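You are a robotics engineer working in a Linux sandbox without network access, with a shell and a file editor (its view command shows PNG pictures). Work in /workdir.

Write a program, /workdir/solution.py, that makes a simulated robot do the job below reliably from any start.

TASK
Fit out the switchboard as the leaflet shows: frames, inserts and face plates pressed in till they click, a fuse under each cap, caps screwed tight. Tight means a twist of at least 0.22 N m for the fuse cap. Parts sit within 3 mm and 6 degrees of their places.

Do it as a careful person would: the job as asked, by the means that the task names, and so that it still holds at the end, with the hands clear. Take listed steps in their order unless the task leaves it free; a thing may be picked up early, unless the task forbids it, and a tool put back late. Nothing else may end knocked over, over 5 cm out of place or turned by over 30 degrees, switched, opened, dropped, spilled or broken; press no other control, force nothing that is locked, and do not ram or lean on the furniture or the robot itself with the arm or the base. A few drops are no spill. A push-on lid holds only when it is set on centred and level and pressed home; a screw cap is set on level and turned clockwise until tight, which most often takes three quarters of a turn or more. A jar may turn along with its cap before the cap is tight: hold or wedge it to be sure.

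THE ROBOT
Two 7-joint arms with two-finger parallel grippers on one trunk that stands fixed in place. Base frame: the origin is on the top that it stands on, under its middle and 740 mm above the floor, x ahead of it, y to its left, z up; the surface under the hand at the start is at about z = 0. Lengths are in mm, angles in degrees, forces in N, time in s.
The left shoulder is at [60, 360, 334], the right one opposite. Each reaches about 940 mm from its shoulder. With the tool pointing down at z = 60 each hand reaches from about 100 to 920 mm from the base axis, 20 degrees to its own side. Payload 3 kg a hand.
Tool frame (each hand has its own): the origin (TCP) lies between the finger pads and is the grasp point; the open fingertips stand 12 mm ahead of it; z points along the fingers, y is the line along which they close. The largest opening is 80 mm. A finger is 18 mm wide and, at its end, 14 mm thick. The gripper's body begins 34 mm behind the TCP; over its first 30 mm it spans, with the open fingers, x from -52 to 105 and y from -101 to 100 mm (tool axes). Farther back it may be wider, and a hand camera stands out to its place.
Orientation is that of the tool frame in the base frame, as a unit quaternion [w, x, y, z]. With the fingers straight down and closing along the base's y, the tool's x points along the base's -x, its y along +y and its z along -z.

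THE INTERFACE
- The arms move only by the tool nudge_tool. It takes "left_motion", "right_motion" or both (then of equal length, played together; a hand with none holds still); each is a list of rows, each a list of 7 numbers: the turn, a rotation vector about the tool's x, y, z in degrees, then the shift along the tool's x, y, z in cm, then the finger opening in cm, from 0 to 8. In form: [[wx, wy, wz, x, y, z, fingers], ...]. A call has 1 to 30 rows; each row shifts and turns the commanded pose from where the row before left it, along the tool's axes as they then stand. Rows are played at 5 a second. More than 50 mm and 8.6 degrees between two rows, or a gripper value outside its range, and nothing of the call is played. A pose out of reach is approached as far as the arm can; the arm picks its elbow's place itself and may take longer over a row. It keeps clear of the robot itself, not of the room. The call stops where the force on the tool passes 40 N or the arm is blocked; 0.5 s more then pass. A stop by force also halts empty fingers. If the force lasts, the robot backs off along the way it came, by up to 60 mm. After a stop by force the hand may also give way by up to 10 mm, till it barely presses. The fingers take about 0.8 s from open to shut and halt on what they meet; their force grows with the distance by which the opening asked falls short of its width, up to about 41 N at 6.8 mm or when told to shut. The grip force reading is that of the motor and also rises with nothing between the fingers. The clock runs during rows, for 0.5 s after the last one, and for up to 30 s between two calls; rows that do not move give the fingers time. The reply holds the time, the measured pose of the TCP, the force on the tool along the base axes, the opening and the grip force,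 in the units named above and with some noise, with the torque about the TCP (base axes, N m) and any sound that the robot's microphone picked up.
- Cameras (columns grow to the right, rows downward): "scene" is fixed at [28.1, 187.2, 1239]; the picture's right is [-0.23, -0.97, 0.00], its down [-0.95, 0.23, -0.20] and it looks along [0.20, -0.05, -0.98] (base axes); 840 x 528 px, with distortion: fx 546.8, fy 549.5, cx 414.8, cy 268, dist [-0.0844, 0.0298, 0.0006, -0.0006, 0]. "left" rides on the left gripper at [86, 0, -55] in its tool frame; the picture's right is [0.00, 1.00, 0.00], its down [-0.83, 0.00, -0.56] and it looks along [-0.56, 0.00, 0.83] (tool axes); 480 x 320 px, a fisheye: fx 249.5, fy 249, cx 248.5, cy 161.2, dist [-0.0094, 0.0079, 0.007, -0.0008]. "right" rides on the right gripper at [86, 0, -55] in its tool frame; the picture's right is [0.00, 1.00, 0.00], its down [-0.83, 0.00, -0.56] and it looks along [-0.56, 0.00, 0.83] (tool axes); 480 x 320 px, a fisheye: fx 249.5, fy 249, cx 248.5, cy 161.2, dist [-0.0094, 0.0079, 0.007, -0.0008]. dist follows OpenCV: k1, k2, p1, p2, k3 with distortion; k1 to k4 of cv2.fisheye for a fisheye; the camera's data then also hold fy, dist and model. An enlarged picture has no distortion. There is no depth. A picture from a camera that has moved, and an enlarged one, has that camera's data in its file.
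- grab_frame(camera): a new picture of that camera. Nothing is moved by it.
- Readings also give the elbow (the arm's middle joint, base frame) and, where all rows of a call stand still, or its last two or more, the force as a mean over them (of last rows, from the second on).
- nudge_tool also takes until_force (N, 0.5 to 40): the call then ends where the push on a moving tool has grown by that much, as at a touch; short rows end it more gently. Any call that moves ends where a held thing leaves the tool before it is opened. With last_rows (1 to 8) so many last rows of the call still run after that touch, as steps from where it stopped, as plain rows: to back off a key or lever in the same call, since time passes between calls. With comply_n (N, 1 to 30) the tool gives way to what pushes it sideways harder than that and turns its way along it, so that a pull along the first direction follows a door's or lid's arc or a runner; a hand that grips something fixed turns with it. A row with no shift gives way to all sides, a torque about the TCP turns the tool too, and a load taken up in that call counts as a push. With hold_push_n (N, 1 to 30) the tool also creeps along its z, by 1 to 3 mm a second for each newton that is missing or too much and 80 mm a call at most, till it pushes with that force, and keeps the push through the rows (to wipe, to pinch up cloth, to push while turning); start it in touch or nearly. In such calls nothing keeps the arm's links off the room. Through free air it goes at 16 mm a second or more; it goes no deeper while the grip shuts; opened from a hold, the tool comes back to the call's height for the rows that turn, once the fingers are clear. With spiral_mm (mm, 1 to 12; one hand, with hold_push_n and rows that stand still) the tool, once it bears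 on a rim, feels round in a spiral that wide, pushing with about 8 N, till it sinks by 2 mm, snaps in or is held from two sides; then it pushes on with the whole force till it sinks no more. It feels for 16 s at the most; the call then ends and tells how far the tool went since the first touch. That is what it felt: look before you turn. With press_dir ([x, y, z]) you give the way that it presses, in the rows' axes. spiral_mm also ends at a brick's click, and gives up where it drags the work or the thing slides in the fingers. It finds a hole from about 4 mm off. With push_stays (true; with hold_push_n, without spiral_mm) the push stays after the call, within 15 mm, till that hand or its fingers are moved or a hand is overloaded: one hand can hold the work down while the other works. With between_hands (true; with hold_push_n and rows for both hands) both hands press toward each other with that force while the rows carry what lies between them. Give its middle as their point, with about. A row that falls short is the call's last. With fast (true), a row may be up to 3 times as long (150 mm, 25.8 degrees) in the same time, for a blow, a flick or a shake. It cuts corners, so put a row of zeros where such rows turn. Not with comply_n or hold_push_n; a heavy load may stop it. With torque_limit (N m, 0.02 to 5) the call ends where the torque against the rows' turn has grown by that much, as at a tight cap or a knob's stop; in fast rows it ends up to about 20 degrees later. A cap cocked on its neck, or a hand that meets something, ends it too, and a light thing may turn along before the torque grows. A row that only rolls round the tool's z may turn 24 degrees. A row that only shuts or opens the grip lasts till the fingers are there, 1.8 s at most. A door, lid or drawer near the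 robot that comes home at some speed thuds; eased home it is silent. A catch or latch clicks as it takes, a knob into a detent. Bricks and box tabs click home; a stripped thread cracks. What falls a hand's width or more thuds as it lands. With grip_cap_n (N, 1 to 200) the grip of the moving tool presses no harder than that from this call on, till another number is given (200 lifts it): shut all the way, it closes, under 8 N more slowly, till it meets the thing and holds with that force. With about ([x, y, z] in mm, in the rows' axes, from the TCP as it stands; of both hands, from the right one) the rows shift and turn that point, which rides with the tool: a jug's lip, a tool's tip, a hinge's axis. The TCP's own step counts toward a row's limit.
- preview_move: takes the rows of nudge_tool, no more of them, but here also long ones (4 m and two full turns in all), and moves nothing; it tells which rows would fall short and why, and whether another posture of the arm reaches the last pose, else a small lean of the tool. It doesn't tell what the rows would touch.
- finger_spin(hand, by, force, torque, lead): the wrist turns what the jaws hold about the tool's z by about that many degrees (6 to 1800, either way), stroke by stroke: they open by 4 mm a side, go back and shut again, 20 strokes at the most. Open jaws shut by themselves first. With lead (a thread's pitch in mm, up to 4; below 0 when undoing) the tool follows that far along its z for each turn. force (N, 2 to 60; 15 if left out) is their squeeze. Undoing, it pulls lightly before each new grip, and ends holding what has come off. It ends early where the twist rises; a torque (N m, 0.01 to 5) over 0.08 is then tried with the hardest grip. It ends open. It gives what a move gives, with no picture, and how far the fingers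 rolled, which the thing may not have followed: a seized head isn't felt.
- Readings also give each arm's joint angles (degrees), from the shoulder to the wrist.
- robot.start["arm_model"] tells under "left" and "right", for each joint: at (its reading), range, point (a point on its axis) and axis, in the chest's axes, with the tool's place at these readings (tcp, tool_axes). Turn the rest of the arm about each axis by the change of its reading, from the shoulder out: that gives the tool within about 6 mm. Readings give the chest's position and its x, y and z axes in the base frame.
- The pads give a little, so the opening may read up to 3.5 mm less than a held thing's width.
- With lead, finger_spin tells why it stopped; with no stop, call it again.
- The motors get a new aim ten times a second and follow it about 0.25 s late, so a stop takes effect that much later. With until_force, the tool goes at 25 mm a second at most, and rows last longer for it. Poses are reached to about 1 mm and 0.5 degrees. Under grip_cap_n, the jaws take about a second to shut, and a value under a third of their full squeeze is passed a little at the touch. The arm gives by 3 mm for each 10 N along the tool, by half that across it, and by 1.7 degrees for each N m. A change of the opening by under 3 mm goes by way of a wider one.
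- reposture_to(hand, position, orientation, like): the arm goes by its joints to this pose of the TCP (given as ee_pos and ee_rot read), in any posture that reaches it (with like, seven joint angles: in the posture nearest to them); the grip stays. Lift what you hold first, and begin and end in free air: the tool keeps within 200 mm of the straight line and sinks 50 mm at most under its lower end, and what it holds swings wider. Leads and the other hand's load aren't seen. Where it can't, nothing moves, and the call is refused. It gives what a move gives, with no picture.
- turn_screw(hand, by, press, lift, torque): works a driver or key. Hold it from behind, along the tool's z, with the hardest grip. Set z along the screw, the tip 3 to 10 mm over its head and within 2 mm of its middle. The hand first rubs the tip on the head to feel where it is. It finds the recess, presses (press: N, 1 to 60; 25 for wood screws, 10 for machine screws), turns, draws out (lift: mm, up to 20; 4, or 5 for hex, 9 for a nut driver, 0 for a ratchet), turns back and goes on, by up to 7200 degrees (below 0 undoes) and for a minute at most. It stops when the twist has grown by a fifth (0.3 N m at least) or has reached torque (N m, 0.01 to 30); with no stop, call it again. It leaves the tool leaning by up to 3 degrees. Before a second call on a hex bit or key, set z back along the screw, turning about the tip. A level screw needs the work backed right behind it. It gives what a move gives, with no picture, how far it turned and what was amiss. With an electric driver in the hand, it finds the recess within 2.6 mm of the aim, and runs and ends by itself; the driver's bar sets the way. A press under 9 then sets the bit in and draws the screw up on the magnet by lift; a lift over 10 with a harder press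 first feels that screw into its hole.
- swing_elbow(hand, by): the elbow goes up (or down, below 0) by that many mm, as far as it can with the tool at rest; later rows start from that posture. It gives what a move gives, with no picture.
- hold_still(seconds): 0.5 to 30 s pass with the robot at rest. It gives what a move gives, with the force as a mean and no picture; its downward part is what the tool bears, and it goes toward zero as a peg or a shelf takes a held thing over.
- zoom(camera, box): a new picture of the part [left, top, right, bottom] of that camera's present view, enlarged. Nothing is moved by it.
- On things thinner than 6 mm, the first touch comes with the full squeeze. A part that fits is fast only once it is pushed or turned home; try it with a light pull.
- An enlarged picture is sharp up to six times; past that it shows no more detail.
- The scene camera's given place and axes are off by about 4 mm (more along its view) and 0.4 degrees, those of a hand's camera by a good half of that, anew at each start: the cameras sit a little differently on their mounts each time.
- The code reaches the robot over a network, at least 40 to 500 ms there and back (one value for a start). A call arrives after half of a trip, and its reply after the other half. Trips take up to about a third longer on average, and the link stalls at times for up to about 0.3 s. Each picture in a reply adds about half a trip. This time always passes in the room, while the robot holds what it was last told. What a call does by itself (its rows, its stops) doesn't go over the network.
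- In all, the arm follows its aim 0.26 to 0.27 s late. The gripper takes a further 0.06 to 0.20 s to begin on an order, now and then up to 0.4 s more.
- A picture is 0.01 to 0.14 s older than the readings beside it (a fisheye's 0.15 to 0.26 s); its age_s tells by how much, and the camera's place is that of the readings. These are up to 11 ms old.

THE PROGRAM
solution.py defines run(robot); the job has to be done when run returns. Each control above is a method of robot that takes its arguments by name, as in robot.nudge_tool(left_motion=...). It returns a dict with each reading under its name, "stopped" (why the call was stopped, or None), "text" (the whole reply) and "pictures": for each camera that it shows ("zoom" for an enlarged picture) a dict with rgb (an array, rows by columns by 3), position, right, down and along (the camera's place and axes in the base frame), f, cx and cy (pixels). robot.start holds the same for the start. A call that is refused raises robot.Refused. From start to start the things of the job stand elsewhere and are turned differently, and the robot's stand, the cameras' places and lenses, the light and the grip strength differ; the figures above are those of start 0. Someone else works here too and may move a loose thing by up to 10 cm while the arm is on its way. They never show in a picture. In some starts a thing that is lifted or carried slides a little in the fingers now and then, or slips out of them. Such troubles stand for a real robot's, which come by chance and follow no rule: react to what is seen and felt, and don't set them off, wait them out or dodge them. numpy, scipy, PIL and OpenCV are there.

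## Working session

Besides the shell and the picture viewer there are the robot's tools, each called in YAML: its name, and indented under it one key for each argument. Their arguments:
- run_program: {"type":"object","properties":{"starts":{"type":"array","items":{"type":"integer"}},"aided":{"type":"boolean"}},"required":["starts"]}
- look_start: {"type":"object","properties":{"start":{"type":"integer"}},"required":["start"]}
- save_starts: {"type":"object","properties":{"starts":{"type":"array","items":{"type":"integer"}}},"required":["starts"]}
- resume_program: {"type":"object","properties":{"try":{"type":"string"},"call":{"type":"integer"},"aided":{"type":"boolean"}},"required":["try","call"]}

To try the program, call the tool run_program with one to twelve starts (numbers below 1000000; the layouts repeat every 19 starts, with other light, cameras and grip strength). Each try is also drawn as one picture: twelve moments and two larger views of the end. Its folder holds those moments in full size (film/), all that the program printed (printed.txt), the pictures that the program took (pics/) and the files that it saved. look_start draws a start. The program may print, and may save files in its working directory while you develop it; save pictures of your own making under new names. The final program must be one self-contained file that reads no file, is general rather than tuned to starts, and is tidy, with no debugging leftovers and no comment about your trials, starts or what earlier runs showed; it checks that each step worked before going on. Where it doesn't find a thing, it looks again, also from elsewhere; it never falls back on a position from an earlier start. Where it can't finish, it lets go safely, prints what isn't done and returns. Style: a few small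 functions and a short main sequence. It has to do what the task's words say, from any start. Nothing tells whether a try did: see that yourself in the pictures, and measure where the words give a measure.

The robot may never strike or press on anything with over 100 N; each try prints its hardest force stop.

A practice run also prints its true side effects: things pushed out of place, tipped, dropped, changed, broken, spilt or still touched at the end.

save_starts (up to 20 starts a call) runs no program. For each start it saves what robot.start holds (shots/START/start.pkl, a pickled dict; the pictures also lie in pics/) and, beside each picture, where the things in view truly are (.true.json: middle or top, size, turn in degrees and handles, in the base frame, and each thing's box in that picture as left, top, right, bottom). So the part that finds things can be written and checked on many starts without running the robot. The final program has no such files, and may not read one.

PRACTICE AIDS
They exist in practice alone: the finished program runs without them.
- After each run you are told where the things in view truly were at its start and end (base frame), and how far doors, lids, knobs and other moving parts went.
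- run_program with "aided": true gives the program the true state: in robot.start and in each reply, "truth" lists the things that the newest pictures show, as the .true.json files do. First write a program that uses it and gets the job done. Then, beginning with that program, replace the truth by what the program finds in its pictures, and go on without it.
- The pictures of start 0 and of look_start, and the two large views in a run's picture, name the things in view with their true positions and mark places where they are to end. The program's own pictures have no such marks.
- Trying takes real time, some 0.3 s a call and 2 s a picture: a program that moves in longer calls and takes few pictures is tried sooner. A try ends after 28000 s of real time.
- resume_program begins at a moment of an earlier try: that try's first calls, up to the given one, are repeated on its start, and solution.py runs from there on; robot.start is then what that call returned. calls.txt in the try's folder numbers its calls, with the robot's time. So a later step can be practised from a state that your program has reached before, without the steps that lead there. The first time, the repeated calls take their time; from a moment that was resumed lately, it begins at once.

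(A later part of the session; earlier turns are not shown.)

View /tmp/boards056.png

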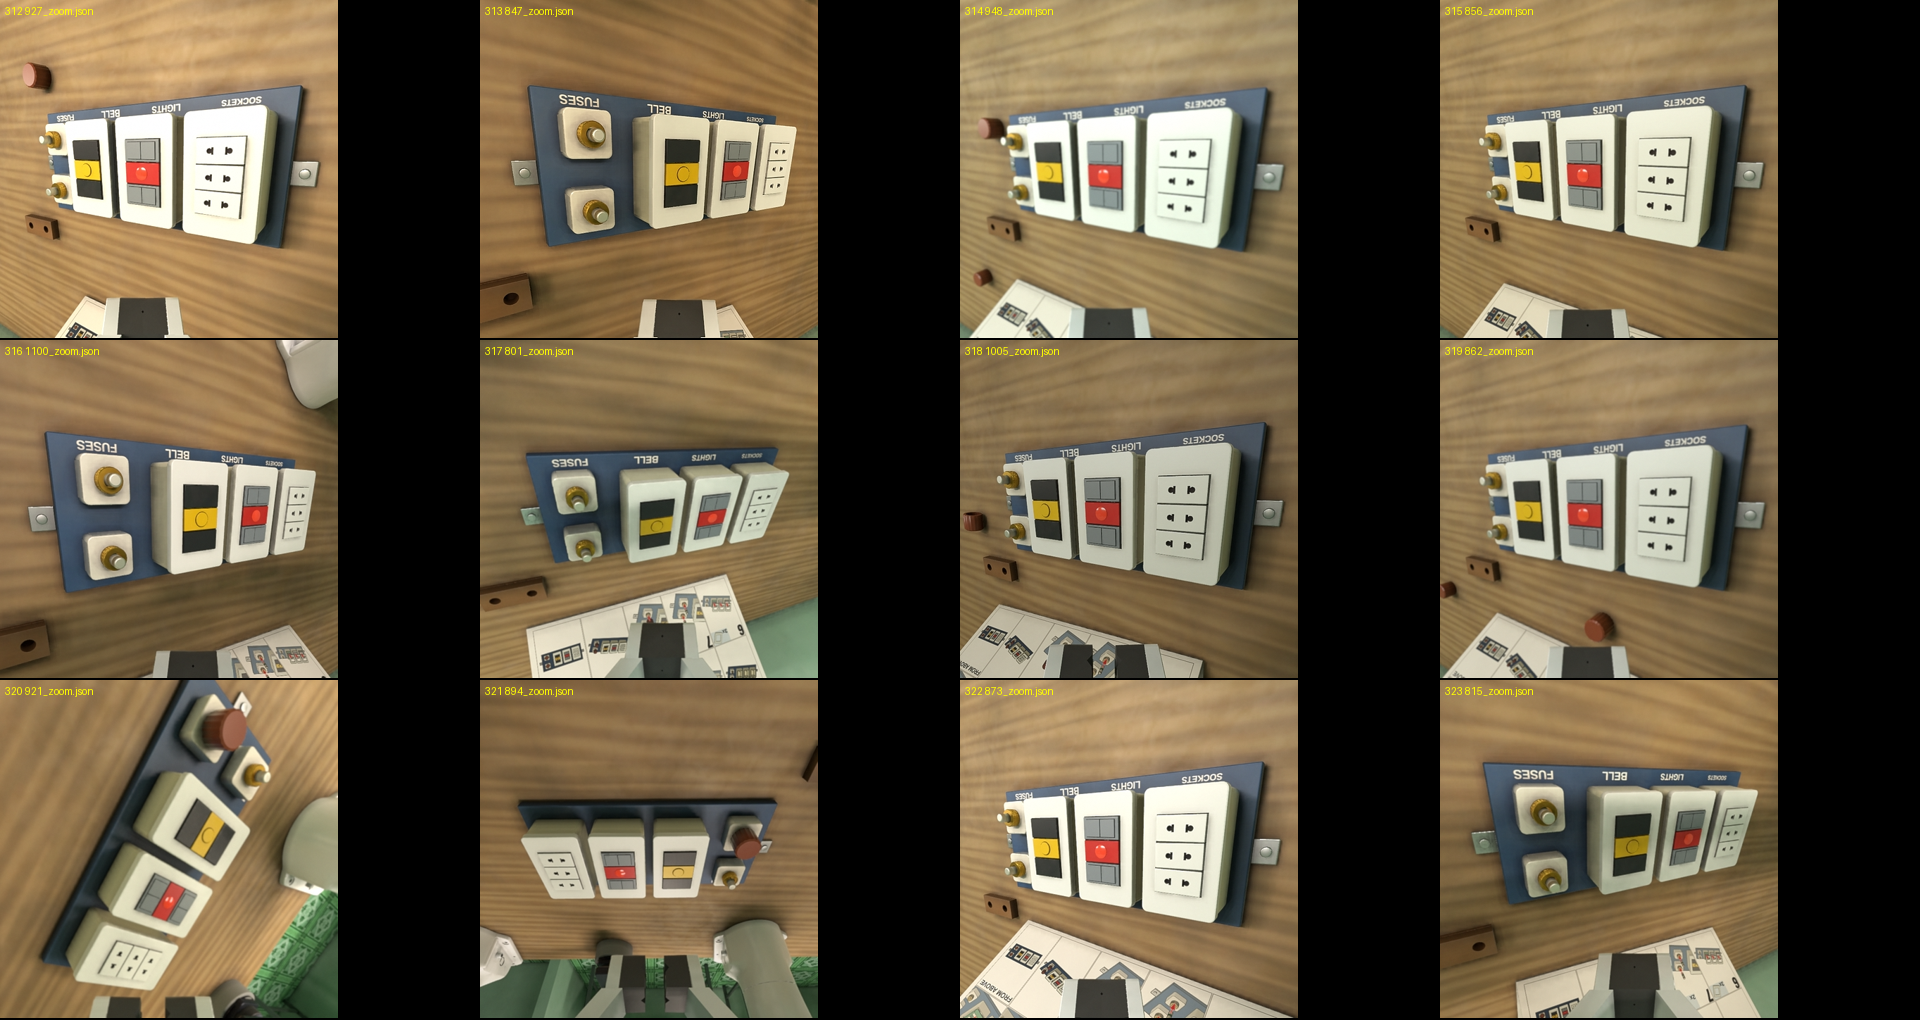

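View /tmp/ends056.png

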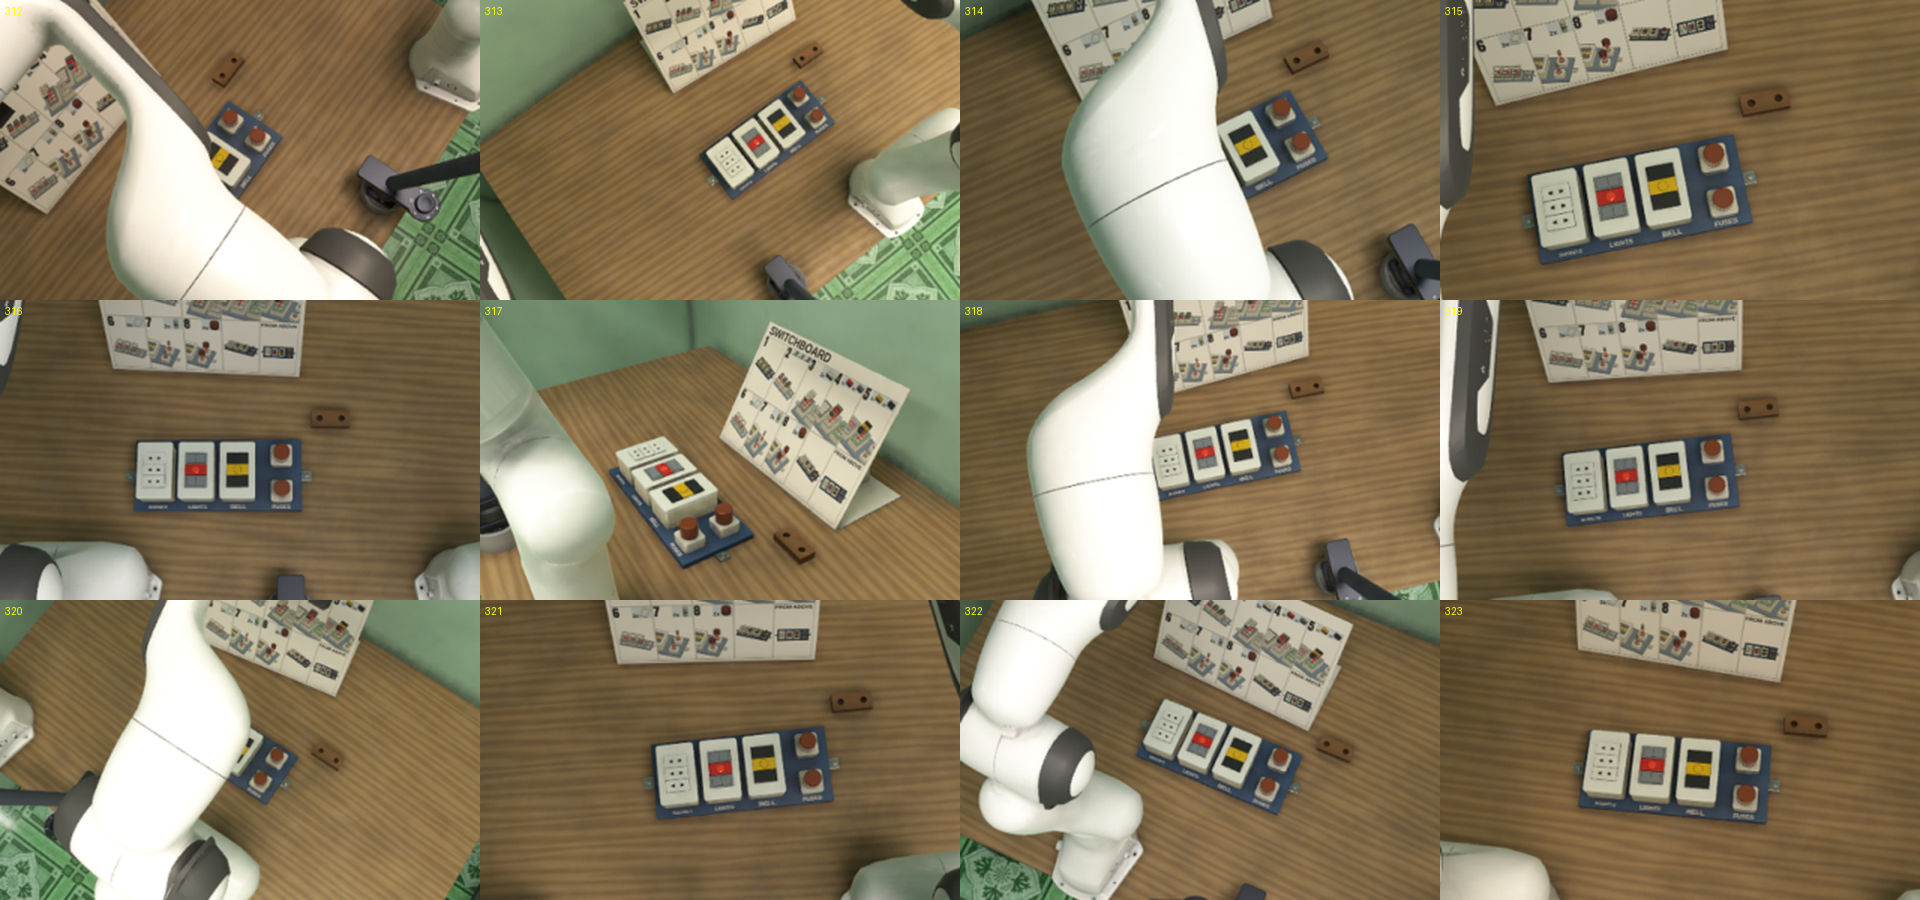

